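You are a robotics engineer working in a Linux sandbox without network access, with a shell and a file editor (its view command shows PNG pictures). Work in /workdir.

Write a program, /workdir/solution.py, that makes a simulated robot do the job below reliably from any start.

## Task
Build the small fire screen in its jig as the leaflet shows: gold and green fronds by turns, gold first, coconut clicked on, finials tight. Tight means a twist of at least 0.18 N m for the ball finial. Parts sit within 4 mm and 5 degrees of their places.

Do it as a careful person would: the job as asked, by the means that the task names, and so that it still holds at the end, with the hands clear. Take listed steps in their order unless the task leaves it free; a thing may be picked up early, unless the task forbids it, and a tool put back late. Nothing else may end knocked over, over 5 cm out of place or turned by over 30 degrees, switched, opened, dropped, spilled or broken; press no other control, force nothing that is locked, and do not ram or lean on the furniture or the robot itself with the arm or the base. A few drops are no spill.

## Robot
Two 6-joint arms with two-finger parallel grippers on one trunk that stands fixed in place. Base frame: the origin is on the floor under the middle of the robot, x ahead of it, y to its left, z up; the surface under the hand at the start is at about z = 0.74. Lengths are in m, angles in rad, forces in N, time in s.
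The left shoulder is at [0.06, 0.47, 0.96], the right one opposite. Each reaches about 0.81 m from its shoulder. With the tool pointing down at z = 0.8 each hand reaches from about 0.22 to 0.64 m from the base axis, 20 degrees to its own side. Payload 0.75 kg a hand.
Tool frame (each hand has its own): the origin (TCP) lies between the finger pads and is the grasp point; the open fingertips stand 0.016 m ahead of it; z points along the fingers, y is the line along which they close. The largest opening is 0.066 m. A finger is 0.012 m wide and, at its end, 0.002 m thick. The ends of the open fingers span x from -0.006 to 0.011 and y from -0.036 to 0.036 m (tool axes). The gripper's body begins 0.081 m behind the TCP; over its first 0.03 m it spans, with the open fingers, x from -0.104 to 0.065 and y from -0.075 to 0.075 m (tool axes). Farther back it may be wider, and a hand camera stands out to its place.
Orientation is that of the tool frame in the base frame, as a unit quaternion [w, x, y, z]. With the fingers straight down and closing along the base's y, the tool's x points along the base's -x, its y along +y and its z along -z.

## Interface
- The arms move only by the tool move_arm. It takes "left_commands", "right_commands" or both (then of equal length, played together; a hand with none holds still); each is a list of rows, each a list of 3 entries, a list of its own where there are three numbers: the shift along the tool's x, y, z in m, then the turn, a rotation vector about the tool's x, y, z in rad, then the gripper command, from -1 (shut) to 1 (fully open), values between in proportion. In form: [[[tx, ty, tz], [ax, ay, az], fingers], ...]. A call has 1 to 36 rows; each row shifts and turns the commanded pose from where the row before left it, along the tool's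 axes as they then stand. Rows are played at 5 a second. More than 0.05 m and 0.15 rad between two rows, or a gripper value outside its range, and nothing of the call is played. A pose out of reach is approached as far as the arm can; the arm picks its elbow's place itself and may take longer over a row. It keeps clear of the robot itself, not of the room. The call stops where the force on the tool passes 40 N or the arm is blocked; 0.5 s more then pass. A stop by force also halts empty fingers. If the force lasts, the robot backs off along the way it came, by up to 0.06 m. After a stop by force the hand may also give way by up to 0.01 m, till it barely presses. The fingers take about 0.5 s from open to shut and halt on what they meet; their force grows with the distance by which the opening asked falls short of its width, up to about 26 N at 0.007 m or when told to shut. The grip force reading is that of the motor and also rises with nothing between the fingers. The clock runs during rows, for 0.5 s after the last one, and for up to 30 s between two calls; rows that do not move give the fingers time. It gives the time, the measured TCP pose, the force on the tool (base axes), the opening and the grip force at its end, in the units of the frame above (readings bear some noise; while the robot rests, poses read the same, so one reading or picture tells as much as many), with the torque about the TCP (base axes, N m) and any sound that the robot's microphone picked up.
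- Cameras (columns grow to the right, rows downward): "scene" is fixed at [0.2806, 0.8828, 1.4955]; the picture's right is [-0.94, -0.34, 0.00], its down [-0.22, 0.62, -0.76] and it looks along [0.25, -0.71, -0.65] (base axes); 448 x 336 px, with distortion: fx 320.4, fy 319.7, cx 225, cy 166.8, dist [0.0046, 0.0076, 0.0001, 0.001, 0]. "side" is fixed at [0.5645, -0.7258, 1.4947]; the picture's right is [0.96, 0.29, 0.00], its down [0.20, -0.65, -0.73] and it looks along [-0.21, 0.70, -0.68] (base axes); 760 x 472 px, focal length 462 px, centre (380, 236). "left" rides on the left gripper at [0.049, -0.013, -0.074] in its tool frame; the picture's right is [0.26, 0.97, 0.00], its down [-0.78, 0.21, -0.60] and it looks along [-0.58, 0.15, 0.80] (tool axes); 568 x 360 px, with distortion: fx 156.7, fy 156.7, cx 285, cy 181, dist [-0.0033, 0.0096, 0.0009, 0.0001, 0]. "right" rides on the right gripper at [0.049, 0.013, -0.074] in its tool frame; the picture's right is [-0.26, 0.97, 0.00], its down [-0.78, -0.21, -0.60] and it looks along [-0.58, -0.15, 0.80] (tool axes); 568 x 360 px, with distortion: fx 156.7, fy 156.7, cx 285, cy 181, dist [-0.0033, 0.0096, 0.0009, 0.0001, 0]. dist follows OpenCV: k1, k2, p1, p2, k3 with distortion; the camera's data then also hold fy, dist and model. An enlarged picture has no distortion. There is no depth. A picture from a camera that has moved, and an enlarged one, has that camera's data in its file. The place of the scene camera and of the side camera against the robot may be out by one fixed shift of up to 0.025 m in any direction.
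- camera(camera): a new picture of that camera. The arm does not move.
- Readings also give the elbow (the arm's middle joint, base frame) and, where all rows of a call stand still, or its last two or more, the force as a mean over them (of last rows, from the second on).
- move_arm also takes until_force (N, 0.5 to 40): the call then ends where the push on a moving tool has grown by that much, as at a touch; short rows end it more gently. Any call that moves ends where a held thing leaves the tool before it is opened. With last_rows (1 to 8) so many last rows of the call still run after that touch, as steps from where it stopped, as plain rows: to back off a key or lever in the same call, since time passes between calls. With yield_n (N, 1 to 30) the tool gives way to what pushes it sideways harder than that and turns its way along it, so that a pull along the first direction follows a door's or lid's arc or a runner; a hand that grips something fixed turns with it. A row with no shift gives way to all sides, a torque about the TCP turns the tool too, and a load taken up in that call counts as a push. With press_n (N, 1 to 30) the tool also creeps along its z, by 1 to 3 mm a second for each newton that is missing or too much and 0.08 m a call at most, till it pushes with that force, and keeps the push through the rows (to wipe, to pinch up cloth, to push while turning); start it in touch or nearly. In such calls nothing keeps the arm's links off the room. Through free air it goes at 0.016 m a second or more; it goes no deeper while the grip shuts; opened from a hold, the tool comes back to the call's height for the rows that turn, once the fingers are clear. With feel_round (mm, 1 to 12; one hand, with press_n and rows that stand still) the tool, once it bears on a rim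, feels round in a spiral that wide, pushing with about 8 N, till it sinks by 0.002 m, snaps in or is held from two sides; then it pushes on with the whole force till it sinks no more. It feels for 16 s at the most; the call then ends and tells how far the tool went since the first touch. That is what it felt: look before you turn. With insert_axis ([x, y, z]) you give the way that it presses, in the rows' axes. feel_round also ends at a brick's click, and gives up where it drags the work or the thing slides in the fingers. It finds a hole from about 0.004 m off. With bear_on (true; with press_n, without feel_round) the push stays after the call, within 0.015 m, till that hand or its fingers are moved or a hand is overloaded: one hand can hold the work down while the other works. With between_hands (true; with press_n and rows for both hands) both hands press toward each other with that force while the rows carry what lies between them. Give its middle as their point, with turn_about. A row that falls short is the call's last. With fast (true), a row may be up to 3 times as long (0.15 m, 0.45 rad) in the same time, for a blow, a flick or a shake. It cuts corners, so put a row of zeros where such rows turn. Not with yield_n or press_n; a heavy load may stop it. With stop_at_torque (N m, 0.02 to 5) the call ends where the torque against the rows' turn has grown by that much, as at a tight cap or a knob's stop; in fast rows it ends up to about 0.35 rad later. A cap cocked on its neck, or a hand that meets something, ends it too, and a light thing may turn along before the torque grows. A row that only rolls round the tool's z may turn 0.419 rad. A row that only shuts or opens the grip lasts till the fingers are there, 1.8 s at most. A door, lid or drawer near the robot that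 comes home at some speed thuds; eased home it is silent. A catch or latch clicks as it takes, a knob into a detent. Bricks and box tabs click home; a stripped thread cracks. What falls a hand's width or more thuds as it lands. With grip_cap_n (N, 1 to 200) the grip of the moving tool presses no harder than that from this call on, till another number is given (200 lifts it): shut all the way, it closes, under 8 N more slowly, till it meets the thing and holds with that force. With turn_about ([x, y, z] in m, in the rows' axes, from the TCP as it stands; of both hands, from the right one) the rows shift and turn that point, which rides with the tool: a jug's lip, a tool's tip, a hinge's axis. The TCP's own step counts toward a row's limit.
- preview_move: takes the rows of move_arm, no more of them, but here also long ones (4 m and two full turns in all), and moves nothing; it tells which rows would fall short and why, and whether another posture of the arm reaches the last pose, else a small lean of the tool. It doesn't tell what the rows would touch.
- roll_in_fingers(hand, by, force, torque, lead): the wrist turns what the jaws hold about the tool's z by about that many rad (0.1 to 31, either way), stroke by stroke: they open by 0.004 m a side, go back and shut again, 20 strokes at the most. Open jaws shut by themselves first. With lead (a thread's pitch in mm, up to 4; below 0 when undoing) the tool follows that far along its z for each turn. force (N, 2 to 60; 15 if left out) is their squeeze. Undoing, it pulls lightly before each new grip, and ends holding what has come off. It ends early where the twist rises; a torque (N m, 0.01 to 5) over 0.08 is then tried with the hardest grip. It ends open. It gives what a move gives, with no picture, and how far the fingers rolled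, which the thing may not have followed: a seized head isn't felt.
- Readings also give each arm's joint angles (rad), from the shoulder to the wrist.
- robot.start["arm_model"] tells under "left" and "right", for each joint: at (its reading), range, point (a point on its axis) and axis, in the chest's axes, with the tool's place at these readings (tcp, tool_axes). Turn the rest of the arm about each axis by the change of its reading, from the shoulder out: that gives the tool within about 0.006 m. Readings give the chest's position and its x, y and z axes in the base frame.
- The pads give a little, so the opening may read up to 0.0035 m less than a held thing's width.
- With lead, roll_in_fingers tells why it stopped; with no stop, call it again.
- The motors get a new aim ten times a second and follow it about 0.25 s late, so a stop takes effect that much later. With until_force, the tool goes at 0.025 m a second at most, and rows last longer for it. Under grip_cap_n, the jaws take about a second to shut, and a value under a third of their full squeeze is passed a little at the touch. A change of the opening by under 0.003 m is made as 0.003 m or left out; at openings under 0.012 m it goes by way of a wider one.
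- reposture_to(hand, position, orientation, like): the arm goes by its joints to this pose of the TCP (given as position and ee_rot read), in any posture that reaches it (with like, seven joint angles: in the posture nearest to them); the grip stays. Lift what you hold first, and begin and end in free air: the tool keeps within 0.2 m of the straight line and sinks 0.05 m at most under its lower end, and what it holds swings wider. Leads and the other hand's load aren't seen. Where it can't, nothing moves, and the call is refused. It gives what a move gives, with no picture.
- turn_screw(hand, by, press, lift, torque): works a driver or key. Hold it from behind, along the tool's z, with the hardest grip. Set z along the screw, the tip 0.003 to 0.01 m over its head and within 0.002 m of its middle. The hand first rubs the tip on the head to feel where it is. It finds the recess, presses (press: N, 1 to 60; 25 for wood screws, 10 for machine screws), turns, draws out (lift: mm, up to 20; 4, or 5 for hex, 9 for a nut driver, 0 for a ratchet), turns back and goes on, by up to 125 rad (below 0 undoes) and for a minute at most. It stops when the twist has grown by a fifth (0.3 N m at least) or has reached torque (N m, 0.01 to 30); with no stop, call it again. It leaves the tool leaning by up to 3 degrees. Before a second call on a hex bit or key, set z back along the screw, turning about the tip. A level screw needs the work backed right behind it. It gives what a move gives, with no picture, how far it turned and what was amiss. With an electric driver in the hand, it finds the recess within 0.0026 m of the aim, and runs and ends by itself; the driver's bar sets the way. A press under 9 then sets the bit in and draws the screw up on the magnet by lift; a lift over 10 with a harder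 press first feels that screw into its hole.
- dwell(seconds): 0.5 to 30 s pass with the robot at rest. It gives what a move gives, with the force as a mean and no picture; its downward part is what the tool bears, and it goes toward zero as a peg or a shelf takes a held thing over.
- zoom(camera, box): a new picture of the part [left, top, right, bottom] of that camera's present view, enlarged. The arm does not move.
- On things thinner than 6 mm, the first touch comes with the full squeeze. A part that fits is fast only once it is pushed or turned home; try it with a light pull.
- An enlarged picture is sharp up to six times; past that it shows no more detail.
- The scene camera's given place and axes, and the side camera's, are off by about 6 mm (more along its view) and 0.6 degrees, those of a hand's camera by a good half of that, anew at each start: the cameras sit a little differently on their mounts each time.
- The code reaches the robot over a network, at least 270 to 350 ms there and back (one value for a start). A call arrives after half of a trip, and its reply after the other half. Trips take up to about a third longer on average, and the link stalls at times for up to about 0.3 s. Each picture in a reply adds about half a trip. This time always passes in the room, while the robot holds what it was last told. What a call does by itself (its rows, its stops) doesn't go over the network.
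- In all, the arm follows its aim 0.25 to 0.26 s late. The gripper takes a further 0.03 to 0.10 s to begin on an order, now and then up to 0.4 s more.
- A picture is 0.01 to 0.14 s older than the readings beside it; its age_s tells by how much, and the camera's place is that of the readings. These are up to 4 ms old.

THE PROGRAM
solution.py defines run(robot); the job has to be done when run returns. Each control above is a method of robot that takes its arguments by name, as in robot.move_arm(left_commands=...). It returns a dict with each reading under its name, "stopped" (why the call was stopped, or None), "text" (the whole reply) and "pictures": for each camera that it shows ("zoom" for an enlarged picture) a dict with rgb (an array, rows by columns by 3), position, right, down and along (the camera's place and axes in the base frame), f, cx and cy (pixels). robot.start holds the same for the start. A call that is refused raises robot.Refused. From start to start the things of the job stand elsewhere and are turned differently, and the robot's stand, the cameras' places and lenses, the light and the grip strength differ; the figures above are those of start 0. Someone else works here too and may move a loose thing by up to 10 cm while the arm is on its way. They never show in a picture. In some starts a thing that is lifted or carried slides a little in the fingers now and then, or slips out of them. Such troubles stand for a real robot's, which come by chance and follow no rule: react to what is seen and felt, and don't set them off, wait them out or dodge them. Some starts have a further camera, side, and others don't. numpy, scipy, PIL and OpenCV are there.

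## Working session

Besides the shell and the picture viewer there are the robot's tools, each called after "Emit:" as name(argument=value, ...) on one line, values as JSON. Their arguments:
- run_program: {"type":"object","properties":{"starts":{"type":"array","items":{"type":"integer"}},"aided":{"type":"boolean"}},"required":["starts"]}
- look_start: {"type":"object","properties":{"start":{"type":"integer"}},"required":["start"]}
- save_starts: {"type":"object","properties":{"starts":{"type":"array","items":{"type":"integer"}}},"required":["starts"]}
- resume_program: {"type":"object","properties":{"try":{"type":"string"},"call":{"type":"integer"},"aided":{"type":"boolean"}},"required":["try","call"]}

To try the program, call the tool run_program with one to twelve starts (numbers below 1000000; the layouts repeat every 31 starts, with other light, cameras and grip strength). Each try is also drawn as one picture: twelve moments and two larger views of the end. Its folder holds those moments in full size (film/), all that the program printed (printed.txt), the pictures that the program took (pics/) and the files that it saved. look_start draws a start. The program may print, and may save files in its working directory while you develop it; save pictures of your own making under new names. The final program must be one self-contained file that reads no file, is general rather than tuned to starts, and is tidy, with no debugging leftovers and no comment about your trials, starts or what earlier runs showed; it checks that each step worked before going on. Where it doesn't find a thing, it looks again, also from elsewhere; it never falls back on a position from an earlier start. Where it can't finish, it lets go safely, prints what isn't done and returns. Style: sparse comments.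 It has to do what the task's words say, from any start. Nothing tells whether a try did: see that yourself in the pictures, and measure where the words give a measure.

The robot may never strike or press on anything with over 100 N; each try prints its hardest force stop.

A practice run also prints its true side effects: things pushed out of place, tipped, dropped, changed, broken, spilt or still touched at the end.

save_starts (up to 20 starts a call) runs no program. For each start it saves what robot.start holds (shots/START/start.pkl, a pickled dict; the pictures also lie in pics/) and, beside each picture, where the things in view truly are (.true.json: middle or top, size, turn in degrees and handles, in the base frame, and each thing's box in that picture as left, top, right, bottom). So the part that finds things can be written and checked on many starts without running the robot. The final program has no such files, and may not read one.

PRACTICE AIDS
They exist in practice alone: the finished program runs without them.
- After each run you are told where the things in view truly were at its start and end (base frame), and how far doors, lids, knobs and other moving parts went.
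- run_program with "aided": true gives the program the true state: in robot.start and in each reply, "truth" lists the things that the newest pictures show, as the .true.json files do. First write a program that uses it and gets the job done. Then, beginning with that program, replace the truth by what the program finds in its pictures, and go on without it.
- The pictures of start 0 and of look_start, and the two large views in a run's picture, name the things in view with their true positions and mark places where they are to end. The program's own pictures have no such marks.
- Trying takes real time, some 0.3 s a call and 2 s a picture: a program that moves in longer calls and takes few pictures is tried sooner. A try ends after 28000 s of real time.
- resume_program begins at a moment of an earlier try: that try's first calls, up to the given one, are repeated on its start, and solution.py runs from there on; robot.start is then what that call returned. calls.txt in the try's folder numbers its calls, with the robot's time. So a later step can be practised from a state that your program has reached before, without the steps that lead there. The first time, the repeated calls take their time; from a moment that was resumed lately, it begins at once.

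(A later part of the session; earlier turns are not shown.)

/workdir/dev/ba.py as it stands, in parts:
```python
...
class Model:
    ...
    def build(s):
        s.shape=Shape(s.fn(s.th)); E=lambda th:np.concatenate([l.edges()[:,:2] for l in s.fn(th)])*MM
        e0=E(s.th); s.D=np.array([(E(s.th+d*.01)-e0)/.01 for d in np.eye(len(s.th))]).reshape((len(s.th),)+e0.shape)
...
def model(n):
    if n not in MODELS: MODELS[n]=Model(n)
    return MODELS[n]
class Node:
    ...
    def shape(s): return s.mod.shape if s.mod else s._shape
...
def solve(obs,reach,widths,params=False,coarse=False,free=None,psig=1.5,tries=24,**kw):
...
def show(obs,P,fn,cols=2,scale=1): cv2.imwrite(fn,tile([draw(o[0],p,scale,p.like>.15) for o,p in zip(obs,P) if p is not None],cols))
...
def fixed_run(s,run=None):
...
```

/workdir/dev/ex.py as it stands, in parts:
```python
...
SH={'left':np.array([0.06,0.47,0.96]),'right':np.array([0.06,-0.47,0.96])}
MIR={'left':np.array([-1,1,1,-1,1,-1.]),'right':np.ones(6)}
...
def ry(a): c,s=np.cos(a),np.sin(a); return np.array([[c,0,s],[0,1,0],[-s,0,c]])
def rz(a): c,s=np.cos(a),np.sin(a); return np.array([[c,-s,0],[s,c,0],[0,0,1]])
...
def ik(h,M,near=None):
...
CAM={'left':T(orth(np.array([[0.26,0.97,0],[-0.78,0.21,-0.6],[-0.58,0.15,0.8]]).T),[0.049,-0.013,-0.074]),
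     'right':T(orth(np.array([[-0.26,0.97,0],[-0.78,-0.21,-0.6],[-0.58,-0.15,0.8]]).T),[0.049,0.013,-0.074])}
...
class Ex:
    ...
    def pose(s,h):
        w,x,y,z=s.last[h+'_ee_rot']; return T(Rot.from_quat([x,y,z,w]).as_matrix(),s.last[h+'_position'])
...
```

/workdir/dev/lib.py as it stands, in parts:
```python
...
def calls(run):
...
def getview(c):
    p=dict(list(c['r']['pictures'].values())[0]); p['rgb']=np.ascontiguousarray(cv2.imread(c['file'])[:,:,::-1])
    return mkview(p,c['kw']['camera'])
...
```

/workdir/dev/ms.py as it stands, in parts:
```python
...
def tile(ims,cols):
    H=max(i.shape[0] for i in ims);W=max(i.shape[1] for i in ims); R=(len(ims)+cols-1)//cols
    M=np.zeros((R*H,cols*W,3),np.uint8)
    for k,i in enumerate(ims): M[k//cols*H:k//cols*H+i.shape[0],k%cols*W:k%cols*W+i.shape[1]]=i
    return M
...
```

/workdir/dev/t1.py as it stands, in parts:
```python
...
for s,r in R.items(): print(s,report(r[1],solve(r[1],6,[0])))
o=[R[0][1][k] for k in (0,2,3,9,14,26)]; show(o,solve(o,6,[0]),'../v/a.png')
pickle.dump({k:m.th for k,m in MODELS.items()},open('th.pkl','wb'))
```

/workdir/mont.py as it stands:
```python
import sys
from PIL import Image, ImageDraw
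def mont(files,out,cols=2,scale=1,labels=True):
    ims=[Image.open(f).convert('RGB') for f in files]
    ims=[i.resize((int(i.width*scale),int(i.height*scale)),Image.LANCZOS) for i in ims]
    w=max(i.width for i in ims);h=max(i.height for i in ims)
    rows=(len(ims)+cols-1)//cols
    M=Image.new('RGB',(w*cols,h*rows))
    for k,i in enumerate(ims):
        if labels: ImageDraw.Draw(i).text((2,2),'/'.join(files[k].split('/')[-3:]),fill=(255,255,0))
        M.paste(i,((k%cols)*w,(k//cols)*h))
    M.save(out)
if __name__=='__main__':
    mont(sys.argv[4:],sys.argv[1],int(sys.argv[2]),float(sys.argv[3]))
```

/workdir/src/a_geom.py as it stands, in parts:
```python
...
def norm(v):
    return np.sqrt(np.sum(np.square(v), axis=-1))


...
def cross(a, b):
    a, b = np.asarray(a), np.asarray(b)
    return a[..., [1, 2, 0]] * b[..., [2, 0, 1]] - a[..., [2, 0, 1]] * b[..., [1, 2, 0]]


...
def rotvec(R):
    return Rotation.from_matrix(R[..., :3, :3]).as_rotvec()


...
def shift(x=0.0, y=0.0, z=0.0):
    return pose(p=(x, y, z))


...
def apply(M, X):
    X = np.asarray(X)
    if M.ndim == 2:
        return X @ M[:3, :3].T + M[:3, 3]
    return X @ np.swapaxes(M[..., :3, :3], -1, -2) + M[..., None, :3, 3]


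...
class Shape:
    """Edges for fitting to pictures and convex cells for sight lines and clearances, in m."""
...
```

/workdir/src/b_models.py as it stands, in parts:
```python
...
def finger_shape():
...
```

View /workdir/start0/pics/000_side.png

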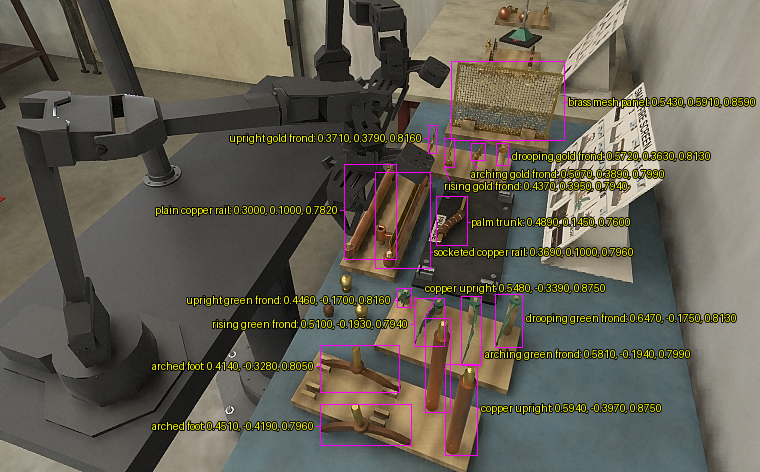

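```bash
cd /workdir/dev && cat > t2.py <<'EOF'
from lib import *
np.set_printoptions(suppress=True,linewidth=200,precision=1)
cs=calls('005_start5')
k=0
for c in cs:
    if 'right_position' not in c['r']: continue
    if c['name']=='reposture_to' and c['kw']['hand']=='right': base=c['cmd']['right'][:3,3].copy(); print('---');k=0
    elif 'right_commands' not in c['kw']: continue
    r=c['r']; w,x,y,z=r['right_ee_rot']; R=Rotation.from_quat([x,y,z,w]).as_matrix()
    if k%2==1 or k<3: print((c['cmd']['right'][:3,3]-base)/MM,(np.array(r['right_position'])-base)/MM,rotvec(R@c['cmd']['right'][:3,:3].T)/DEG,r['right_wrist_force'])
    k+=1
EOF
python t2.py
```

```text
---
[0. 0. 0.] [-3.4 -3.5 -7.6] [-1.2  0.9 -0.3] [-3.7, -3.5, -1.1]
[0. 0. 0.] [-2.7 -2.2 -6.8] [-1.   0.8  0. ] [-2.6, -3.2, -0.7]
[0. 0. 0.] [-2.5 -2.  -6.7] [-0.9  0.9  0. ] [-3.1, -2.4, -0.3]
[0. 0. 0.] [-2.4 -1.9 -6.6] [-0.9  0.9  0. ] [-1.9, -2.3, -0.3]
[2. 0. 0.] [-1.5 -1.  -7.4] [-0.8  0.9  0.1] [-2.7, -3.1, -0.3]
[4. 0. 0.] [ 1.1 -1.1 -7.6] [-0.8  0.9  0.1] [-3.4, -3.2, -0.8]
[6. 0. 0.] [ 3.4 -1.3 -7.7] [-0.8  0.9  0.1] [-3.7, -2.6, -0.8]
[4. 0. 0.] [ 3.5 -1.2 -7.7] [-0.8  0.9  0.1] [0.0, 0.0, -0.7]
[2. 0. 0.] [  2.5  -2.1 -10.4] [-1.   1.1  0. ] [2.5, 2.5, 0.4]
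[0. 0. 0.] [  0.8  -2.2 -13. ] [-1.2  1.3  0. ] [2.3, 2.3, 0.3]
[-2.  0.  0.] [ -1.   -2.3 -14.1] [-1.4  1.4  0.1] [3.2, 3.0, 0.4]
[-4.  0.  0.] [ -3.7  -1.9 -16.6] [-1.5  1.5  0. ] [4.3, 3.3, 0.3]
[-6.  0.  0.] [ -5.7  -2.7 -17.6] [-1.7  1.7  0.1] [4.4, 4.7, 0.3]
[-4.  0.  0.] [ -5.6  -2.5 -17. ] [-1.7  1.6  0.1] [0.1, 0.3, -1.0]
[-2.  0.  0.] [ -5.3  -2.1 -15.4] [-1.4  1.6  0.1] [-1.0, -0.8, -1.7]
[0. 0. 0.] [ -3.3  -1.7 -12. ] [-1.2  1.3  0.1] [-1.2, -2.1, -1.2]
[0. 2. 0.] [ -2.7  -1.  -10.1] [-1.   1.1  0.1] [-2.8, -3.5, -1.9]
[0. 4. 0.] [-0.5  1.1 -7.5] [-0.8  0.8  0. ] [-3.7, -3.6, -0.8]
[0. 6. 0.] [-1.1  2.5 -7.2] [-0.8  0.8  0. ] [-4.1, -2.6, -1.1]
[0. 4. 0.] [-1.   2.7 -7.3] [-0.8  0.8  0. ] [-0.3, -0.1, 0.2]
[0. 2. 0.] [ -2.2   1.7 -10.2] [-1.   1.1  0.1] [2.4, 2.6, 1.1]
[0. 0. 0.] [ -1.8   0.3 -11.6] [-1.2  1.2  0.1] [1.6, 1.2, 0.2]
[ 0. -2.  0.] [ -2.5  -1.4 -13.6] [-1.4  1.4  0.1] [3.3, 2.9, 0.7]
[ 0. -4.  0.] [ -1.8  -4.2 -15.8] [-1.5  1.7  0.1] [4.0, 3.8, 1.1]
[ 0. -6.  0.] [ -1.5  -6.  -17.1] [-1.6  1.7  0.1] [4.0, 4.0, 0.7]
[ 0. -4.  0.] [ -1.4  -6.  -16.6] [-1.6  1.7  0.1] [1.4, 0.6, -0.2]
[ 0. -2.  0.] [ -1.   -5.6 -15.2] [-1.4  1.6  0.1] [-1.0, -1.2, -1.1]
[0. 0. 0.] [ -1.6  -3.8 -13.4] [-1.2  1.4  0.1] [-1.5, -1.8, -1.7]
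[0. 0. 2.] [ -1.6  -2.9 -11.3] [-1.2  1.4  0.1] [-1.6, -0.6, -1.5]
[0. 0. 4.] [-1.3 -2.6 -8.7] [-1.2  1.4  0.1] [-1.3, -1.0, -0.7]
[0. 0. 6.] [-1.4 -2.6 -7.6] [-1.2  1.4  0.1] [-1.2, -1.4, -1.4]
[0. 0. 4.] [-1.1 -2.2 -7.4] [-1.2  1.3  0.1] [0.3, 1.4, 0.3]
[0. 0. 2.] [-0.4 -1.7 -7.4] [-0.9  1.1  0.1] [0.8, -0.5, 0.1]
[0. 0. 0.] [-0.1 -1.1 -7.6] [-0.9  1.   0.1] [1.6, 3.3, 1.5]
[ 0.  0. -2.] [-0.3 -1.4 -9.9] [-0.9  1.   0.1] [1.8, 2.7, 1.1]
[ 0.  0. -4.] [ -0.6  -1.6 -11.9] [-0.9  1.   0.1] [1.8, 2.6, 1.2]
[ 0.  0. -6.] [ -0.5  -1.5 -13.2] [-0.8  0.9  0.1] [1.3, 0.7, 0.8]
[ 0.  0. -4.] [ -0.6  -1.6 -13.2] [-0.8  0.9  0.1] [-0.8, -0.2, 0.0]
[ 0.  0. -2.] [ -1.5  -2.2 -13.2] [-1.2  1.2  0.1] [-2.4, -3.0, 0.0]
[0. 0. 0.] [ -1.8  -2.2 -11.6] [-1.2  1.3  0.1] [-2.3, -2.5, -1.0]
---
[0. 0. 0.] [ -1.2  -4.  -14.6] [-1.5  1.2 -0.1] [-3.1, -4.2, 1.5]
[0. 0. 0.] [ -1.1  -3.7 -14.3] [-1.3  1.3 -0.1] [-2.4, -3.8, 0.8]
[0. 0. 0.] [ -1.   -3.5 -14.2] [-1.3  1.3 -0.1] [-2.2, -2.8, 1.2]
[0. 0. 0.] [ -1.2  -3.4 -14.1] [-1.3  1.1 -0.1] [-2.6, -3.1, 1.5]
[2. 0. 0.] [ -0.7  -1.6 -13.2] [-1.2  1.   0.1] [-3.7, -4.4, -0.1]
[4. 0. 0.] [  1.   -1.6 -13.2] [-1.1  1.   0.2] [-3.6, -4.3, 0.5]
[6. 0. 0.] [  3.3  -1.3 -13.6] [-1.2  1.1  0.2] [-3.7, -5.2, 0.2]
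[4. 0. 0.] [  3.6  -1.6 -13.8] [-1.3  1.  -0. ] [0.1, -0.1, 1.0]
[2. 0. 0.] [  3.2  -2.9 -17.3] [-1.5  1.2 -0. ] [2.8, 2.0, 0.3]
[0. 0. 0.] [  1.6  -2.5 -19.2] [-1.7  1.2 -0. ] [2.3, 2.9, 0.1]
[-2.  0.  0.] [ -1.4  -2.9 -24. ] [-1.9  1.4 -0.1] [2.9, 3.8, 0.4]
[-4.  0.  0.] [ -3.1  -3.5 -27.2] [-2.1  1.6 -0. ] [1.5, 2.3, -1.0]
[-6.  0.  0.] [ -4.8  -3.5 -29.1] [-2.1  1.7 -0.2] [3.5, 5.7, -0.7]
[-4.  0.  0.] [ -5.4  -3.2 -28.4] [-2.1  1.8  0. ] [0.5, 0.9, -0.4]
[-2.  0.  0.] [ -4.8  -1.9 -24.7] [-1.9  1.5  0.1] [-1.1, -1.8, -1.5]
[0. 0. 0.] [ -4.4  -1.3 -22.5] [-1.6  1.5  0.2] [-1.3, -2.7, -0.3]
[0. 2. 0.] [ -2.7   0.5 -16.7] [-1.4  1.2  0.1] [-2.1, -3.7, -0.4]
[0. 4. 0.] [ -1.6   1.  -14.1] [-1.3  1.1  0.2] [-3.2, -4.9, -0.6]
[0. 6. 0.] [  0.    2.8 -13.4] [-1.2  0.9 -0. ] [-2.6, -5.2, 0.0]
[0. 4. 0.] [ -0.2   3.1 -13.8] [-1.2  1.   0.1] [0.8, 1.4, 0.6]
[0. 2. 0.] [ -1.2   1.8 -18. ] [-1.5  1.3  0.1] [1.3, 2.4, 0.1]
[0. 0. 0.] [ -3.2  -0.4 -25.4] [-1.8  1.6  0.1] [1.9, 4.7, -0.8]
[ 0. -2.  0.] [ -2.5  -2.2 -27.6] [-2.   1.7  0.2] [2.8, 5.2, -1.4]
[ 0. -4.  0.] [ -3.3  -4.6 -32. ] [-2.3  1.9  0.2] [3.6, 6.3, -1.6]
[ 0. -6.  0.] [ -3.1  -6.  -31.8] [-2.2  2.   0.2] [4.2, 4.8, -2.5]
[ 0. -4.  0.] [ -3.   -6.2 -31.4] [-2.3  1.9  0.2] [0.1, 0.1, -1.9]
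[ 0. -2.  0.] [ -2.5  -5.5 -28.3] [-2.2  1.6  0.1] [-0.9, -2.9, -1.2]
[0. 0. 0.] [ -1.   -4.4 -22.9] [-1.9  1.4 -0.1] [-1.6, -1.9, -0.1]
[0. 0. 2.] [ -0.6  -3.8 -21.4] [-1.8  1.5 -0. ] [-0.6, -2.1, -1.2]
[0. 0. 4.] [ -0.6  -3.4 -19.9] [-1.8  1.6 -0. ] [-1.9, -2.3, -1.3]
[0. 0. 6.] [ -0.7  -3.1 -19.1] [-1.8  1.6 -0. ] [0.2, 1.0, -1.6]
[0. 0. 4.] [ -0.6  -3.3 -18.8] [-1.7  1.5  0. ] [0.8, 0.5, -0.5]
[0. 0. 2.] [ -0.4  -3.1 -18. ] [-1.6  1.4  0. ] [0.9, 1.0, 0.3]
[0. 0. 0.] [ -0.4  -2.9 -17.5] [-1.6  1.3  0. ] [-0.2, 0.5, 0.3]
[ 0.  0. -2.] [  0.1  -2.4 -17.2] [-1.4  1.2  0.1] [0.3, -0.6, 0.5]
[ 0.  0. -4.] [  0.3  -1.9 -16.6] [-1.2  1.   0.1] [1.2, 0.5, 0.8]
[ 0.  0. -6.] [  0.   -1.9 -16.6] [-1.1  0.9 -0. ] [-0.1, -1.2, 1.3]
[ 0.  0. -4.] [ -0.2  -1.8 -17.6] [-1.1  0.9 -0.1] [-1.5, -0.9, 0.4]
[ 0.  0. -2.] [ -0.4  -2.1 -18.1] [-1.1  1.  -0. ] [-1.6, -0.8, 0.2]
[0. 0. 0.] [ -0.4  -2.3 -19. ] [-1.4  1.2  0. ] [0.8, -0.4, -0.7]
```

```bash
cd /workdir && rm -f v/* && python mont.py v/a.png 2 1 runs/003_start4/pics/00{1,2,3,4,5,6}_zoom.png
```

```text
(no output)
```

View /workdir/v/a.png

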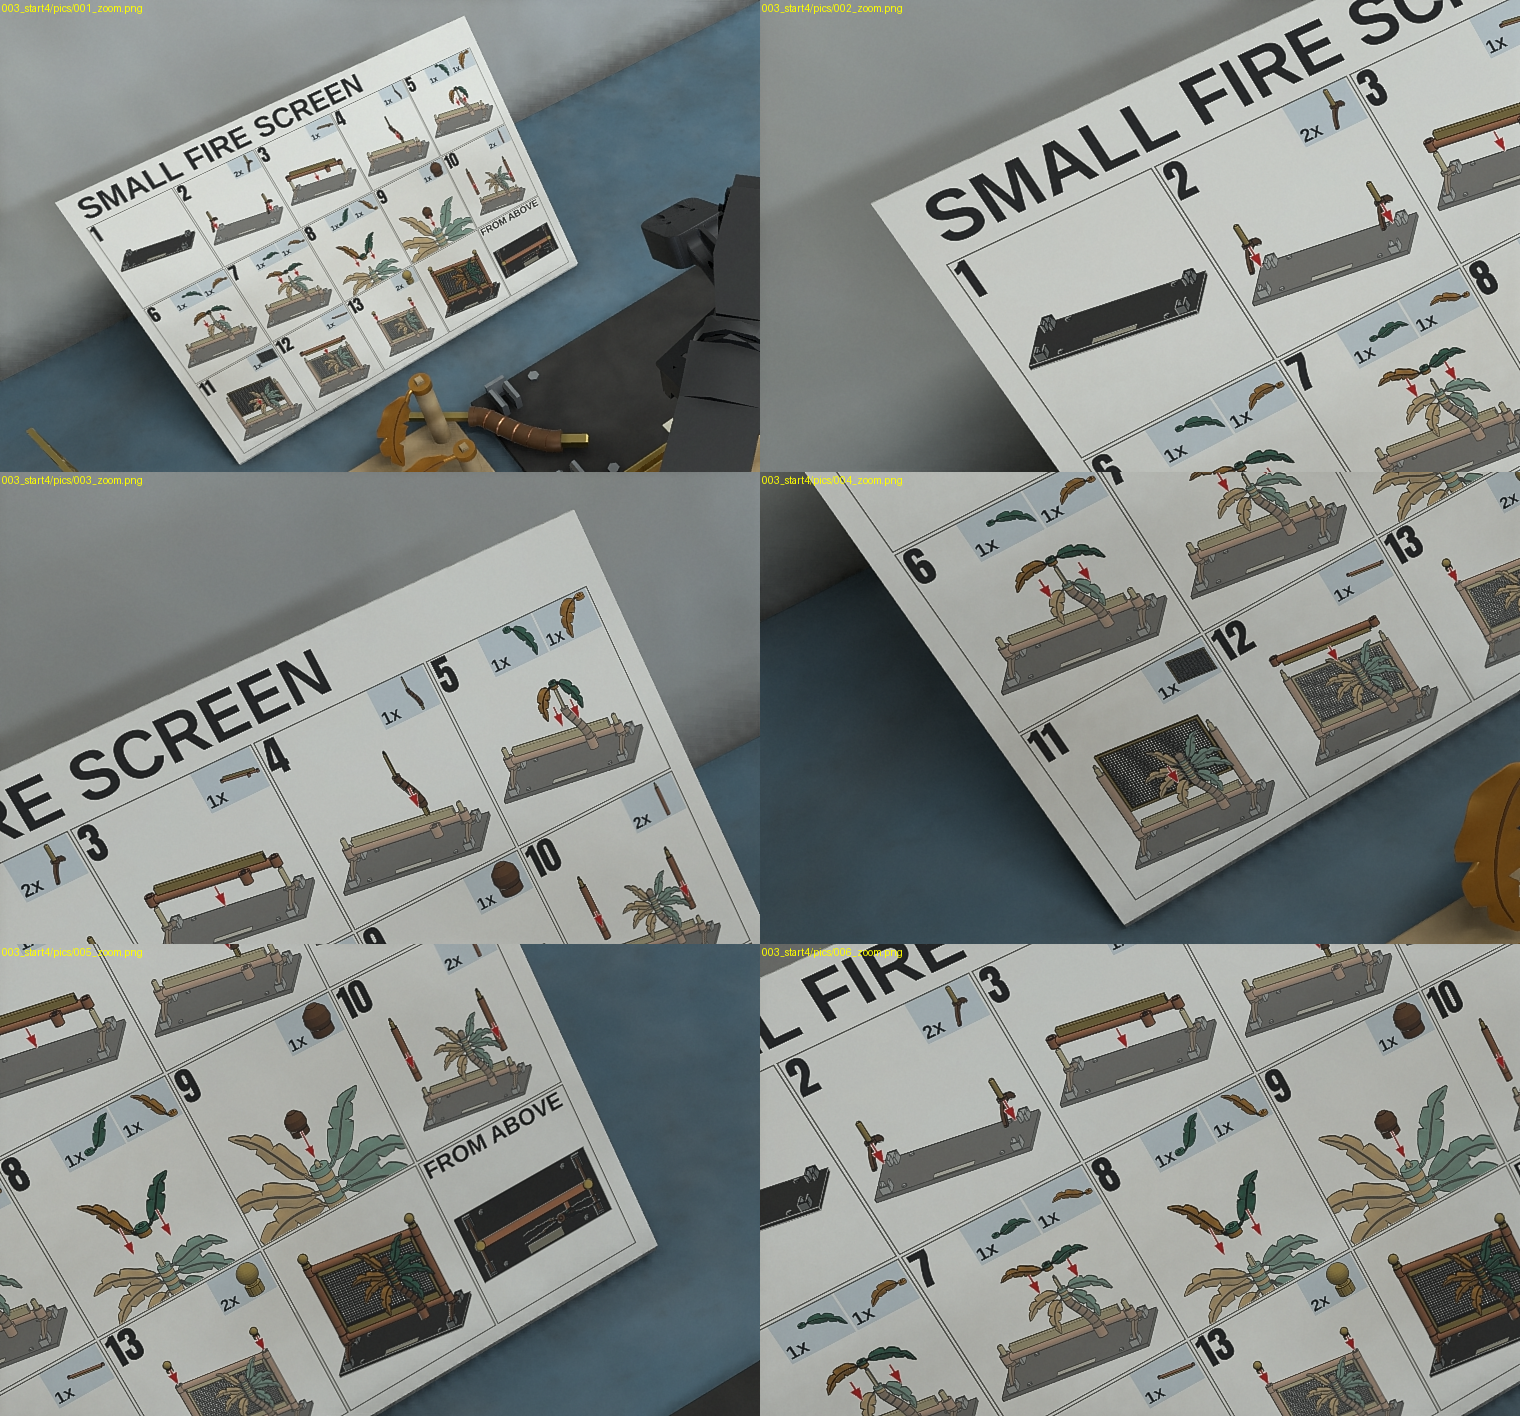

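```bash
cd /workdir/dev && cat > t2.py <<'EOF'
from lib import *
import ex
np.set_printoptions(suppress=True,linewidth=200,precision=1)
cs=calls('005_start5')
D=[]
for c in cs:
    if 'right_position' not in c['r']: continue
    if c['name']=='reposture_to' and c['kw']['hand']=='right': D.append([])
    elif 'right_commands' not in c['kw']: continue
    r=c['r']; w,x,y,z=r['right_ee_rot']; R=Rotation.from_quat([x,y,z,w]).as_matrix()
    q=np.delete(r['right_joint angles'],2); qc=ex.ik('right',c['cmd']['right'],q); qm=ex.ik('right',pose(R,r['right_position']),q)
    D[-1].append((qc,q,qm))
try:
    import matplotlib; print('mpl')
except Exception as e: print(e)
def plot(series,W=700,H=200,title=''):
    im=np.full((H,W,3),255,np.uint8); lo=min(s.min() for s in series);hi=max(s.max() for s in series)+1e-9
    for s,c in zip(series,[(0,0,0),(0,0,255),(255,0,0),(0,160,0)]):
        pts=np.column_stack([np.linspace(5,W-5,len(s)),H-5-(s-lo)/(hi-lo)*(H-10)]).astype(np.int32); cv2.polylines(im,[pts],False,c,1,cv2.LINE_AA)
    cv2.putText(im,f'{title} {lo:.1f}..{hi:.1f}',(5,12),0,.45,(0,0,0)); cv2.rectangle(im,(0,0),(W-1,H-1),(128,)*3); return im
ims=[]
for j in range(6):
    for d in D:
        d=np.array(d); b=d[0,0,j]; ims.append(plot([(d[:,k,j]-b)*1000 for k in range(3)],title=f'q{j}={b:.2f} mrad'))
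cv2.imwrite('../v/a.png',tile(ims,2))
EOF
rm -f ../v/*; python t2.py
```

```text
No module named 'matplotlib'
```

View /workdir/v/a.png

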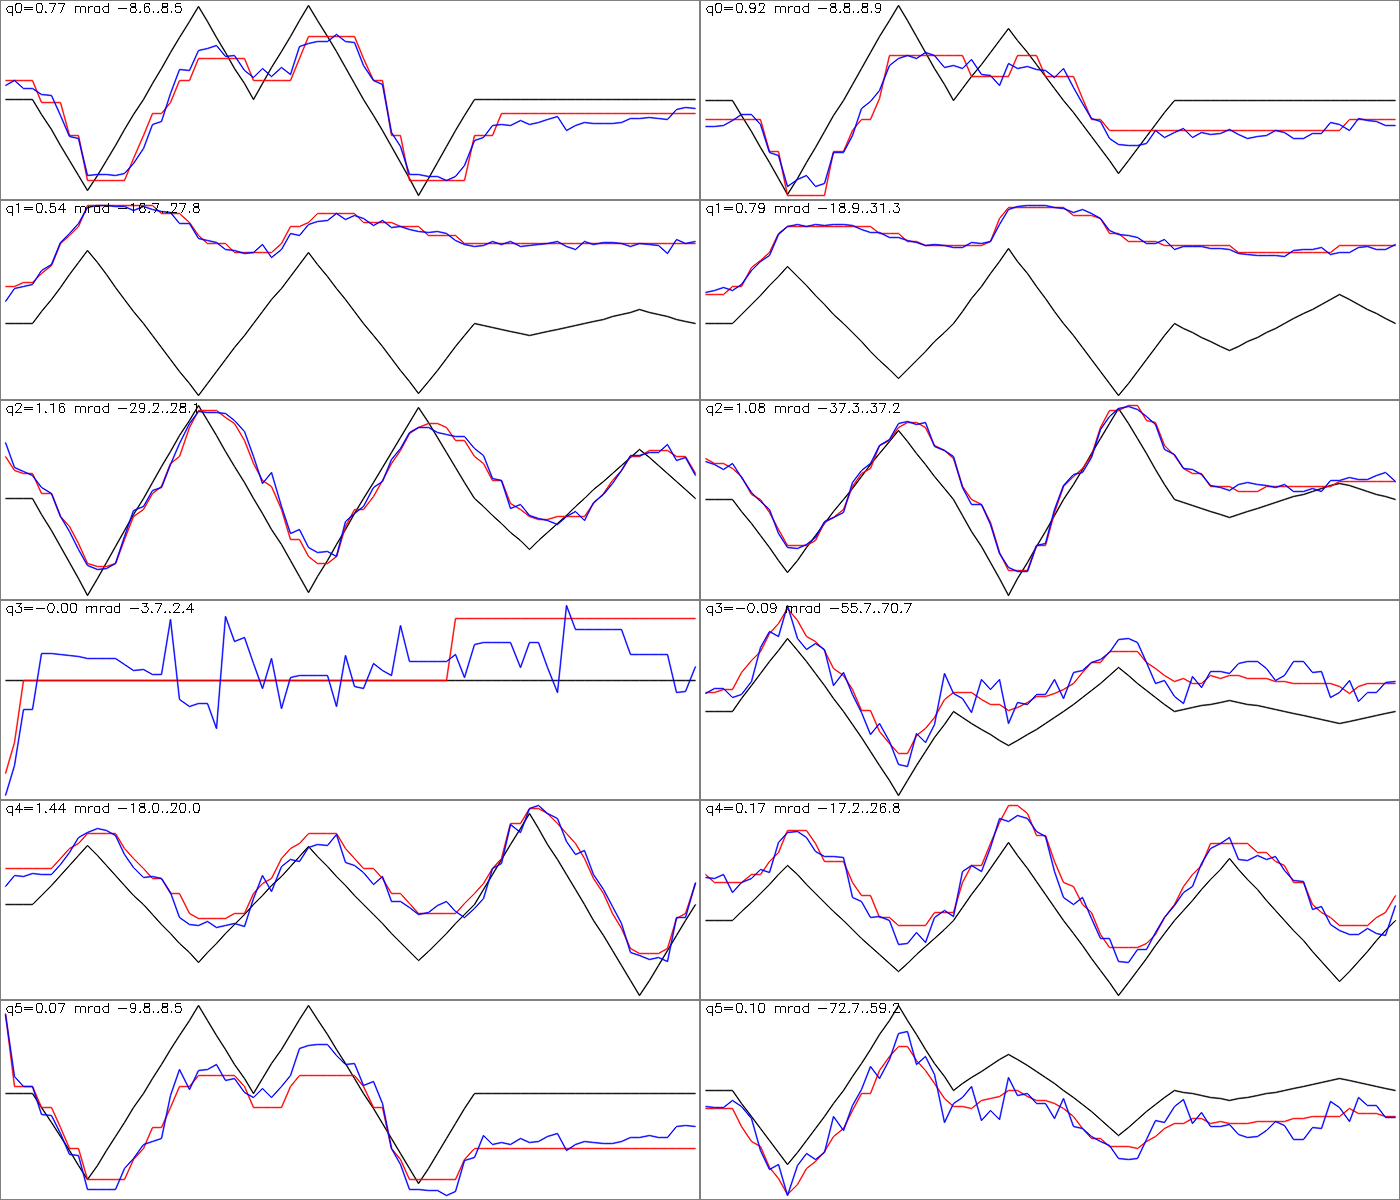

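```bash
cd /workdir/dev && cat > t3.py <<'EOF'
from ba import *
import ex
np.set_printoptions(suppress=True,linewidth=200,precision=1)
TH=pickle.load(open('th.pkl','rb'))
for k,t in TH.items(): m=model(k); m.th=t; m.th0=t.copy(); m.build()
out={}
for s,h in ((1,'left'),(2,'right')):
    N,obs,cs=fixed_run(s); nodes=list(N.values()); H=[]
    for c in cs:
        if 'file' in c and c['kw']['camera']==h:
            v=getview(c); r=c['last']; q=np.delete(r[h+'_joint angles'],2)*ex.MIR[h]
            Cm=ex.CAM[h]
            cam=Node('cam',v.told,[2.5]*3+[6]*3,pivot=apply(inv(Cm),[0,0,-.15]))
            w=r[h+'_grip_width']/2
            fs=Shape(finger_shape()); fs.weight[:]=0
            F=[Node('f',inv(Cm)@shift(0,w),[0]*6,cam,shape=fs),Node('f',inv(Cm)@pose(np.diag([1,-1,1.]))@shift(0,w),[0]*6,cam,shape=fs)]
            o=(v,cam,nodes+F); best=None
            for t in range(3):
                cam.x[:]=0
                solve([o],22,[1,.5],coarse=True,free=[cam],tries=60); solve([o],8,[2,1,.5],free=[cam]); P=solve([o],4,[.5,0],free=[cam])
                p=P[0]; sc=np.mean(p.like[p.rim]>.15)
                if best is None or sc>best[0]: best=(sc,cam.x.copy(),len(p))
            cam.x[:]=best[1]; H.append((o,q,best[0],r))
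    good=[x for x in H if x[2]>.55]
    allo=obs+[x[0] for x in good]
    for w in ([1,.5],[0,0]): P=solve(allo,5,w,spacing=3)
    print(s,len(good),[round(x[2],2) for x in H])
    for o,q,sc,r in good[:14]: print(q,o[1].x/([DEG]*3+[MM]*3),o[1].sd/([DEG/10]*3+[MM]*3))
    out[h]=[dict(q=q,told=o[0].told,C=o[1].M,sd=o[1].sd,r=r) for o,q,sc,r in good]
    oo=[x[0] for x in good[:4]]; show(oo,solve(oo,4,[0],free=[o[1] for o in oo]),f'../v/{h}.png')
pickle.dump(out,open('cal.pkl','wb'))
EOF
rm -f ../v/*; time python t3.py
```

```text
1 {'rail_rack': 0.82, 'green_rack': 0.72, 'foot_rack': 0.81, 'jig': 0.72, 'sr': 0.6, 'pr': 0.65, 'u': 0.93, 'gold_rack': 0.63, 'panel_rack': 0.55, 'panel': 0.79} [0.6 0. ] 0.1
1 45 [np.float64(0.89), np.float64(0.85), np.float64(0.84), np.float64(0.84), np.float64(0.9), np.float64(0.79), np.float64(0.78), np.float64(0.76), np.float64(0.75), np.float64(0.82), np.float64(0.77), np.float64(0.85), np.float64(0.8), np.float64(0.81), np.float64(0.8), np.float64(0.82), np.float64(0.79), np.float64(0.79), np.float64(0.8), np.float64(0.78), np.float64(0.83), np.float64(0.79), np.float64(0.81), np.float64(0.82), np.float64(0.87), np.float64(0.79), np.float64(0.6), np.float64(0.81), np.float64(0.78), np.float64(0.76), np.float64(0.86), np.float64(0.76), np.float64(0.86), np.float64(0.81), np.float64(0.86), np.float64(0.88), np.float64(0.88), np.float64(0.82), np.float64(0.85), np.float64(0.81), np.float64(0.83), np.float64(0.78), np.float64(0.89), np.float64(0.85), np.float64(0.77)]
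[-0.5  0.8  0.3 -0.1  1.9 -1.2] [ 1.2 -1.7  0.4  0.5  4.8 -9.1] [0.7 0.7 0.6 0.6 0.6 0.4]
[-0.7  0.4  1.1  0.4  1.3  2. ] [ -1.1   0.5   1.3  -3.    0.1 -10.4] [0.9 0.9 0.6 0.8 0.9 0.3]
[-0.7  0.4  1.2  0.2  1.4  2.1] [ -1.    0.7   1.5  -4.6   1.4 -10.4] [0.7 0.4 0.5 0.5 0.6 0.3]
[-0.7  0.2  1.5  0.1  1.1 -1.5] [  1.   -1.3  -0.2   1.2   3.  -10.9] [0.7 0.6 0.5 0.5 0.6 0.4]
[-0.8  0.1  1.5  0.3  1.1 -2. ] [  1.2  -0.5   0.4  -0.6   2.1 -11.4] [0.8 0.8 0.6 0.7 0.8 0.5]
[-0.3 -0.2  1.8  0.1  1.1  1.2] [ -1.5   0.1   0.8  -3.4  -0.1 -11.3] [0.5 1.  0.7 1.1 0.4 0.4]
[-0.5 -0.2  1.6  0.2  1.3  1.1] [ -1.7  -0.2   0.9  -4.1  -0.5 -11. ] [0.5 0.9 0.7 1.1 0.6 0.4]
[-0.1  0.5  0.8 -0.1  1.6  1.8] [ -1.3   0.3   1.6  -3.6  -0.  -11.7] [0.3 0.8 0.7 1.  0.4 0.3]
[-0.4 -0.3  1.7 -0.1  1.3  1.6] [ -1.5   0.3   1.2  -2.5   1.4 -11.3] [0.6 0.9 0.9 1.3 0.8 0.5]
[-0.1  0.6  0.7  0.   1.6  2.4] [-0.8  0.4  2.  -3.7 -2.4 -9.1] [0.9 0.9 0.8 0.9 0.9 0.4]
[ 0.  -0.   1.5 -0.1  1.2  2.4] [ -0.5   0.8   1.5  -3.3  -1.  -10.6] [1.  1.1 0.9 1.2 1.1 0.4]
[-0.5  0.3  1.1 -0.1  1.6  0.4] [ -1.5  -1.7   0.5  -0.6  -0.  -12.5] [0.6 0.6 0.6 0.7 0.6 0.3]
[-0.3  0.3  1.  -3.  -1.5  0.1] [-1.   0.3  1.6 -4.   5.  -8.5] [0.7 0.4 0.5 0.5 0.7 0.5]
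[-0.6  0.6  0.8 -3.  -1.5 -0. ] [-1.1  0.3  1.5 -4.2  4.5 -8.5] [0.4 0.3 0.4 0.4 0.5 0.2]
2 {'rail_rack': 0.89, 'gold_rack': 0.75, 'green_rack': 0.73, 'foot_rack': 0.77, 'jig': 0.83, 'sr': 0.85, 'pr': 0.94, 'u': 0.95, 'panel_rack': 0.93, 'panel': 0.96} [0.5 0. ] 0.02
2 45 [np.float64(0.8), np.float64(0.83), np.float64(0.8), np.float64(0.77), np.float64(0.84), np.float64(0.87), np.float64(0.84), np.float64(0.86), np.float64(0.7), np.float64(0.77), np.float64(0.77), np.float64(0.8), np.float64(0.78), np.float64(0.79), np.float64(0.81), np.float64(0.82), np.float64(0.84), np.float64(0.84), np.float64(0.78), np.float64(0.79), np.float64(0.85), np.float64(0.82), np.float64(0.79), np.float64(0.75), np.float64(0.81), np.float64(0.83), np.float64(0.8), np.float64(0.76), np.float64(0.74), np.float64(0.84), np.float64(0.72), np.float64(0.82), np.float64(0.77), np.float64(0.81), np.float64(0.76), np.float64(0.77), np.float64(0.78), np.float64(0.8), np.float64(0.8), np.float64(0.83), np.float64(0.79), np.float64(0.79), np.float64(0.85), np.float64(0.59), np.float64(0.8)]
[ 0.5  0.7  0.5  0.   1.6 -1.2] [-3.5 -0.4 -0.7  5.  -1.5 -6.7] [0.4 0.8 0.8 0.7 0.5 0.4]
[ 0.6  0.5  0.9  0.   1.2 -2.8] [ 0.9 -3.4 -1.5  8.8  4.6 -1.9] [0.8 0.4 0.6 0.5 0.7 0.3]
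[ 0.7  0.4  1.2 -0.2  1.   2.5] [ 3.4 -2.1  0.2  4.6  9.   0.3] [0.4 0.5 0.6 0.4 0.4 0.2]
[ 0.3  0.4  1.1 -0.1  1.3 -1.4] [-3.2 -1.3 -0.4  6.9 -5.1 -4.6] [0.3 0.6 0.6 0.4 0.4 0.3]
[0.8 0.2 1.2 0.3 1.3 1.1] [ 2.3  2.5  2.4 -4.3  4.8 -1.3] [0.7 0.5 0.6 0.6 0.6 0.4]
[1.  0.5 1.  0.3 1.2 1.2] [ 2.4  2.1  2.6 -1.6  6.3 -2.7] [0.6 0.6 0.5 0.6 0.5 0.3]
[ 0.3  0.4  1.   0.   1.6 -0.6] [-3.3  1.8  0.8 -1.3 -4.7 -5.7] [0.4 0.5 0.5 0.5 0.3 0.3]
[ 0.9  0.   1.5 -0.1  1.4 -1. ] [-3.7 -0.1  0.4  6.3 -1.8 -2.6] [0.6 0.8 0.7 0.8 0.6 0.3]
[ 0.7  0.3  1.2 -0.1  1.5  0.8] [ 0.7  2.1  1.5  1.8 -9.  -0. ] [0.7 0.5 0.5 0.4 0.5 0.4]
[ 0.6  0.4  1.  -0.   1.7 -1.3] [-3.9  0.2 -0.8  2.2 -4.9 -3.9] [0.4 0.9 0.7 0.8 0.5 0.3]
[ 0.7  0.3  1.  -0.1  1.5 -1.1] [-3.7  0.2  0.1  3.5 -3.5 -4.5] [0.5 0.9 0.7 0.8 0.5 0.3]
[0.5 0.3 1.1 0.3 1.3 1.1] [ 2.3  2.5  2.2 -5.   6.  -1.1] [0.8 0.6 0.6 0.5 0.6 0.5]
[ 0.6  0.6  0.8 -0.2  1.3 -2.2] [-1.4 -3.2 -1.4 11.7 -0.6 -2.2] [0.7 0.7 0.7 0.6 0.6 0.2]
[ 0.3  0.2  1.4 -0.1  1.1 -1.2] [-3.1 -1.1  0.4  3.  -3.9 -5.2] [0.3 0.6 0.6 0.4 0.3 0.3]
real	0m32.813s
user	0m29.397s
sys	0m0.588s
```

View /workdir/v/right.png

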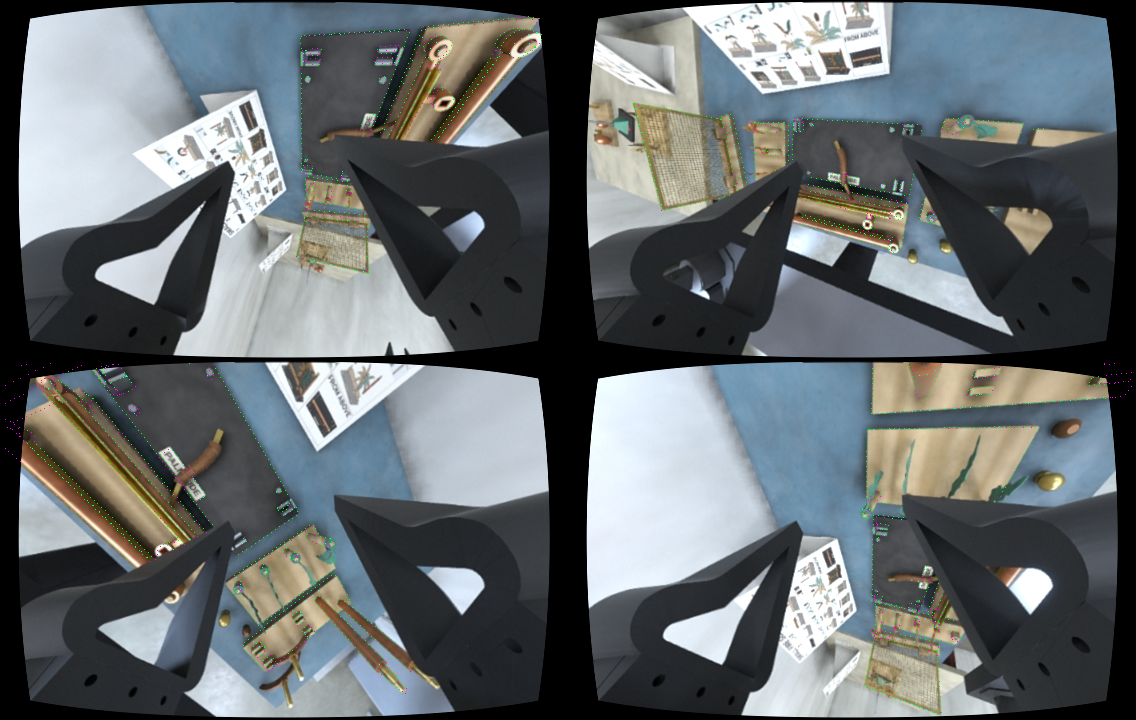

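```bash
cd /workdir/dev && cat > t4.py <<'EOF'
from lib import *
import ex
from scipy.optimize import least_squares
np.set_printoptions(suppress=True,linewidth=200,precision=2)
D=pickle.load(open('cal.pkl','rb'))
def frames(h,q):
    S=ex.SH[h];A=rz(q[0]); e=S+A@ry(q[1]+ex.OFF)@[0,0,ex.L1]; B=A@ry(q[1]+q[2]); w=e+B[:,2]*ex.L2; B4=B@rz(q[3]); R=B4@ry(q[4])@rz(q[5])
    return np.array([EZ,A[:,1],A[:,1],B[:,2],B4[:,1],R[:,2]]),np.array([S,S,e,w,w,w]),pose(R,w+R[:,2]*ex.L3)
def grav(h,q,cx=-.01):
    ax,pt,T=frames(h,q)
    ms=[(0.79,pt[1]+.68*(pt[2]-pt[1]),1),(0.74,pt[2]+.62*(pt[3]-pt[2]),2),(0.8,apply(T,[cx,0,-.115]),5)]
    return np.array([sum(m*ax[j]@cross(c-pt[j],[0,0,-9.81]) for m,c,k in ms if k>=j) for j in range(6)])
for h,d in D.items():
    Q=np.array([x['q'] for x in d]); G=np.array([grav(h,q) for q in Q])
    E=[];Jq=[];Jm=[];Jb=[]
    for x in d:
        ax,pt,T=frames(h,x['q']); c=x['told'][:3,3]; R=x['told'][:3,:3]; t=T[:3,3]
        W=x['C']@inv(x['told']); E.append(np.r_[rotvec(W)*.2,apply(W,t)-t])
        Jq.append(np.r_[ax.T*.2,cross(ax,t-pt).T]); Jm.append(np.block([[R*.2,0*R],[cross(R.T,t-c).T,R]])); I=np.eye(3); Jb.append(np.block([[I*.2,0*I],[cross(I,t-pt[0]).T,I]]))
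    E,Jq,Jm,Jb=map(np.array,(E,Jq,Jm,Jb))
    def fit(name,*blocks):
        A=np.concatenate([b*s for b,s in blocks],2); w=np.ones(len(A))
        for it in range(6):
            a=(A*w[:,None,None]).reshape(-1,A.shape[2])/.0005; z=np.linalg.solve(a.T@a+np.eye(a.shape[1]),a.T@(E*w[:,None]).ravel()/.0005)
            r=E-A@z; n=norm(r); w=1/np.sqrt(1+(n/(2*np.median(n)))**4)
        k=0;print(h,name,'rms',np.sqrt((r**2*w[:,None]**2).sum(0)/(w**2).sum())/MM)
        for b,s in blocks: print('    ',z[k:k+b.shape[2]]*s*1000);k+=b.shape[2]
        return r
    fit('off+mount',(Jq,.03),(Jm,.01))
    fit('+flex',(Jq,.03),(Jm,.01),(Jq*G[:,None],.03))
    fit('+sign',(Jq,.03),(Jm,.01),(Jq*np.tanh(G/.01)[:,None],.03))
    r=fit('+all',(Jq,.03),(Jm,.01),(Jq*G[:,None],.03),(Jq*np.tanh(G/.01)[:,None],.03),(Jb,.003))
    for i in np.argsort(G[:,3])[::2]: print(Q[i,3:],G[i,3:],np.linalg.solve(Jq[i],r[i])*1000)
    print(np.array([ (inv(frames(h,x['q'])[2])@x['told'])[:3,3] for x in d]).std(0)/MM)
EOF
python t4.py
```

```text
left off+mount rms [0.54 0.75 0.22 1.31 1.07 1.11]
     [  5.65 -11.44   9.75 -22.63 -16.29  22.51]
     [-0.79 -0.75  2.88 -1.24  0.65 -8.29]
left +flex rms [0.55 0.67 0.23 1.29 0.91 0.93]
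     [  5.77 -16.37  19.83 -22.47 -15.18  23.63]
     [-1.09 -0.64  1.87 -1.31  0.81 -8.51]
     [  0.     0.6   -1.92  12.2  -18.79 -22.55]
left +sign rms [0.47 0.66 0.31 1.22 0.92 1.09]
     [  5.88  -5.77   7.55 -22.5  -15.17  23.26]
     [-1.22 -0.64  2.03 -1.27  1.41 -9.55]
     [ 0.   -5.77  7.55  0.86 -7.51 -0.82]
left +all rms [0.35 0.54 0.25 0.88 0.64 0.7 ]
     [  2.05   0.74  -0.4  -19.21 -15.16  20.58]
     [-1.34 -0.59  1.71 -1.39  1.57 -9.76]
     [ 0.   -0.03  0.17 -5.46 -2.13 -0.48]
     [ 0.    0.74 -0.4   0.49 -2.66 -0.4 ]
     [-4.49 -1.56  0.02 -2.2   2.07 -1.15]
[ 0.29  1.07 -1.99] [-0.24  0.23 -0.04] [-1.46 -2.02  2.96  2.07 -0.93 -2.33]
[-2.81 -1.07 -0.03] [-0.2  -0.19 -0.02] [ 0.62  3.77 -6.29 -2.37 -5.03  0.99]
[ 0.21  1.37 -2.4 ] [-0.19  0.13 -0.03] [  5.21 -18.99  27.31  -5.84 -15.84   1.48]
[0.39 1.1  1.94] [-0.16  0.23  0.02] [ 0.86 -2.86  6.02  0.91 -4.26 -2.82]
[ 0.16  1.22 -2.64] [-0.14  0.24 -0.03] [ 0.34 -7.49  9.63  0.28 -5.42 -0.25]
[-2.96 -1.51 -0.04] [-0.12 -0.09 -0.01] [ 1.24  2.71 -5.13 -2.46 -3.57  1.69]
[0.19 1.7  2.77] [-0.09  0.12 -0.  ] [ 4.52  8.16 -0.94 -5.25 -1.57  1.4 ]
[-3.03 -1.54  0.07] [-0.08 -0.14 -0.01] [-1.61 -0.51 -1.25  0.7  -2.3  -0.65]
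[ 0.02  1.03 -2.33] [-0.07  0.24 -0.03] [-0.24 -5.37  6.64  1.28 -3.41 -0.95]
[0.19 1.4  2.05] [-0.06  0.11  0.01] [ 1.08 -1.43  3.38 -0.95 -2.9  -1.23]
[0.2  1.35 1.84] [-0.05  0.22  0.02] [-0.24 -0.81  4.42  1.54 -2.92 -1.65]
[-0.07  1.7  -2.27] [-0.01  0.09 -0.01] [  1.22  19.74 -36.88  -1.96  23.73  -0.71]
[-0.1   1.51 -1.44] [-0.01  0.22 -0.03] [ 4.63 -9.12 12.35 -6.69 -4.85  5.9 ]
[-0.11  1.85 -1.25] [-0.    0.15 -0.02] [  3.64  14.76 -29.9   -4.23  17.47  -1.01]
[0.07 1.62 1.01] [0.02 0.24 0.02] [ -2.94 -16.74  32.96   4.74 -17.11  -5.09]
[0.04 1.65 2.42] [0.02 0.08 0.01] [ 1.38  9.31 -8.2  -2.52  2.46  4.19]
[-0.05  1.91  0.12] [ 0.04  0.15 -0.  ] [ -2.03 -18.63  37.46   2.27 -21.5    0.18]
[0.02 1.65 1.15] [0.06 0.19 0.02] [  1.68  20.97 -39.92  -0.81  24.25   1.85]
[-0.06  1.64  0.38] [ 0.07  0.14 -0.  ] [ 0.34 -1.56  0.24 -0.05 -0.58  2.9 ]
[-0.1   1.22  2.45] [0.11 0.22 0.03] [-0.52  5.92 -4.79  0.15  0.14  1.2 ]
[-0.33  1.12 -2.17] [ 0.14  0.21 -0.01] [-0.17 -4.88  5.39  0.97 -3.59 -0.13]
[-0.12  1.54  2.02] [0.14 0.13 0.02] [ -3.61 -10.78  15.81   4.51  -9.21  -1.19]
[-0.15  1.28  1.56] [0.17 0.27 0.03] [-3.39  2.99 -3.42  3.32 -0.71 -3.69]
[0.39 0.51 0.35]
right off+mount rms [0.68 0.79 0.56 1.7  1.89 1.79]
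     [-14.24 -31.47  43.84  54.65 -55.18 -13.94]
     [ 3.07  3.44 -4.01  1.4   0.29  1.21]
right +flex rms [0.71 0.8  0.33 1.67 1.96 1.2 ]
     [-14.29 -46.4  120.49  54.99 -57.82 -14.39]
     [ 3.21  3.06 -3.26  1.35 -0.44  2.83]
     [  0.     1.77 -19.89  20.69  26.44 -52.93]
right +sign rms [0.67 0.77 0.41 1.69 1.9  1.79]
     [-14.29 -15.69  22.17  55.   -27.93 -13.92]
     [ 3.03  3.54 -3.98  1.43  0.37  1.06]
     [  0.   -15.69  22.17   0.78 -27.87  -2.71]
right +all rms [0.4  0.51 0.16 0.82 0.65 0.79]
     [-17.56   2.19  11.15  50.95 -21.88 -20.96]
     [ 2.89  0.49 -1.51  1.32  0.55  1.78]
     [ 0.   -0.6  -6.39  2.31 10.37 -2.87]
     [  0.     2.19  11.15  -0.02 -21.78  -0.7 ]
     [ 5.32  0.78 -0.18 -9.16 -2.54 -1.31]
[ 0.16  1.5  -0.95] [-0.17  0.2  -0.01] [ 3.77  3.43 -6.87 -2.85  3.64  2.35]
[ 0.19  1.2  -0.74] [-0.17  0.21 -0.  ] [ 3.99 -1.99  1.95 -3.32 -4.09  5.15]
[0.29 1.3  1.12] [-0.11  0.28  0.04] [-2.89 -0.74  3.53  3.44 -2.91 -3.09]
[0.22 1.3  2.53] [-0.1   0.27  0.01] [ 0.12 -2.09  4.85  0.53 -2.48  0.97]
[0.28 1.15 1.21] [-0.09  0.32  0.04] [-3.62  0.6  -2.08  3.61  3.24 -1.81]
[0.26 0.93 2.35] [-0.09  0.27  0.01] [ 1.14  3.57 -5.08 -2.93  3.87  3.27]
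[-0.    1.74 -1.31] [-0.07  0.04 -0.  ] [ -6.27  14.95 -27.38   5.38  19.39  -5.89]
[ 0.    1.61 -1.23] [-0.07  0.25 -0.03] [ 3.72  1.06 -7.85 -4.32  6.41  3.22]
[0.15 1.13 2.52] [-0.05  0.26  0.01] [ 1.78 -1.11  3.88 -0.71 -3.06  1.68]
[0.17 1.33 1.08] [-0.04  0.19  0.02] [ 3.82 -0.14 -1.3  -3.95  1.39  2.86]
[0.15 1.03 2.28] [-0.03  0.29  0.02] [ -2.9   -8.06  15.33   4.32 -11.99  -5.66]
[ 0.    1.22 -2.83] [-0.03  0.28 -0.01] [-2.8   4.75 -7.62  3.82  4.27 -2.25]
[ 0.01  1.7  -0.15] [-0.02  0.07  0.  ] [ 2.64 -3.23  5.33 -1.92 -4.27  3.76]
[-0.1   1.15 -1.05] [-0.01  0.22 -0.02] [ 2.17 -0.55 -2.27 -2.29  2.4   3.1 ]
[-0.11  1.33 -0.92] [ 0.01  0.23 -0.02] [ -3.4    9.75 -12.54   3.33   6.76  -5.98]
[0.08 1.27 1.25] [0.02 0.33 0.04] [ 3.9  -2.88  7.61 -4.48 -6.66  2.52]
[0.05 1.28 1.52] [0.04 0.29 0.03] [-1.7  -2.81  1.13  2.75  0.3  -2.23]
[-0.23  1.01 -1.24] [ 0.05  0.32 -0.04] [ 0.69 -3.31  3.26 -2.4  -2.38  1.69]
[0.02 1.51 1.62] [0.06 0.14 0.02] [ 0.77  2.31 -2.3  -0.13 -0.03  1.85]
[-0.21  1.28 -2.25] [ 0.07  0.23 -0.01] [-4.59 -4.23 11.09  4.82 -7.03 -1.99]
[-0.    1.33  1.63] [0.08 0.22 0.03] [-1.09 -5.13  6.44  2.86 -3.58 -1.43]
[-0.28  1.14 -2.35] [ 0.12  0.26 -0.01] [-1.68  1.37 -2.51  2.7   1.47 -2.81]
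[-0.17  1.04  2.55] [0.15 0.25 0.03] [ -2.34   1.42 -10.47   6.94   8.29  -3.1 ]
[0.44 0.57 0.34]
```

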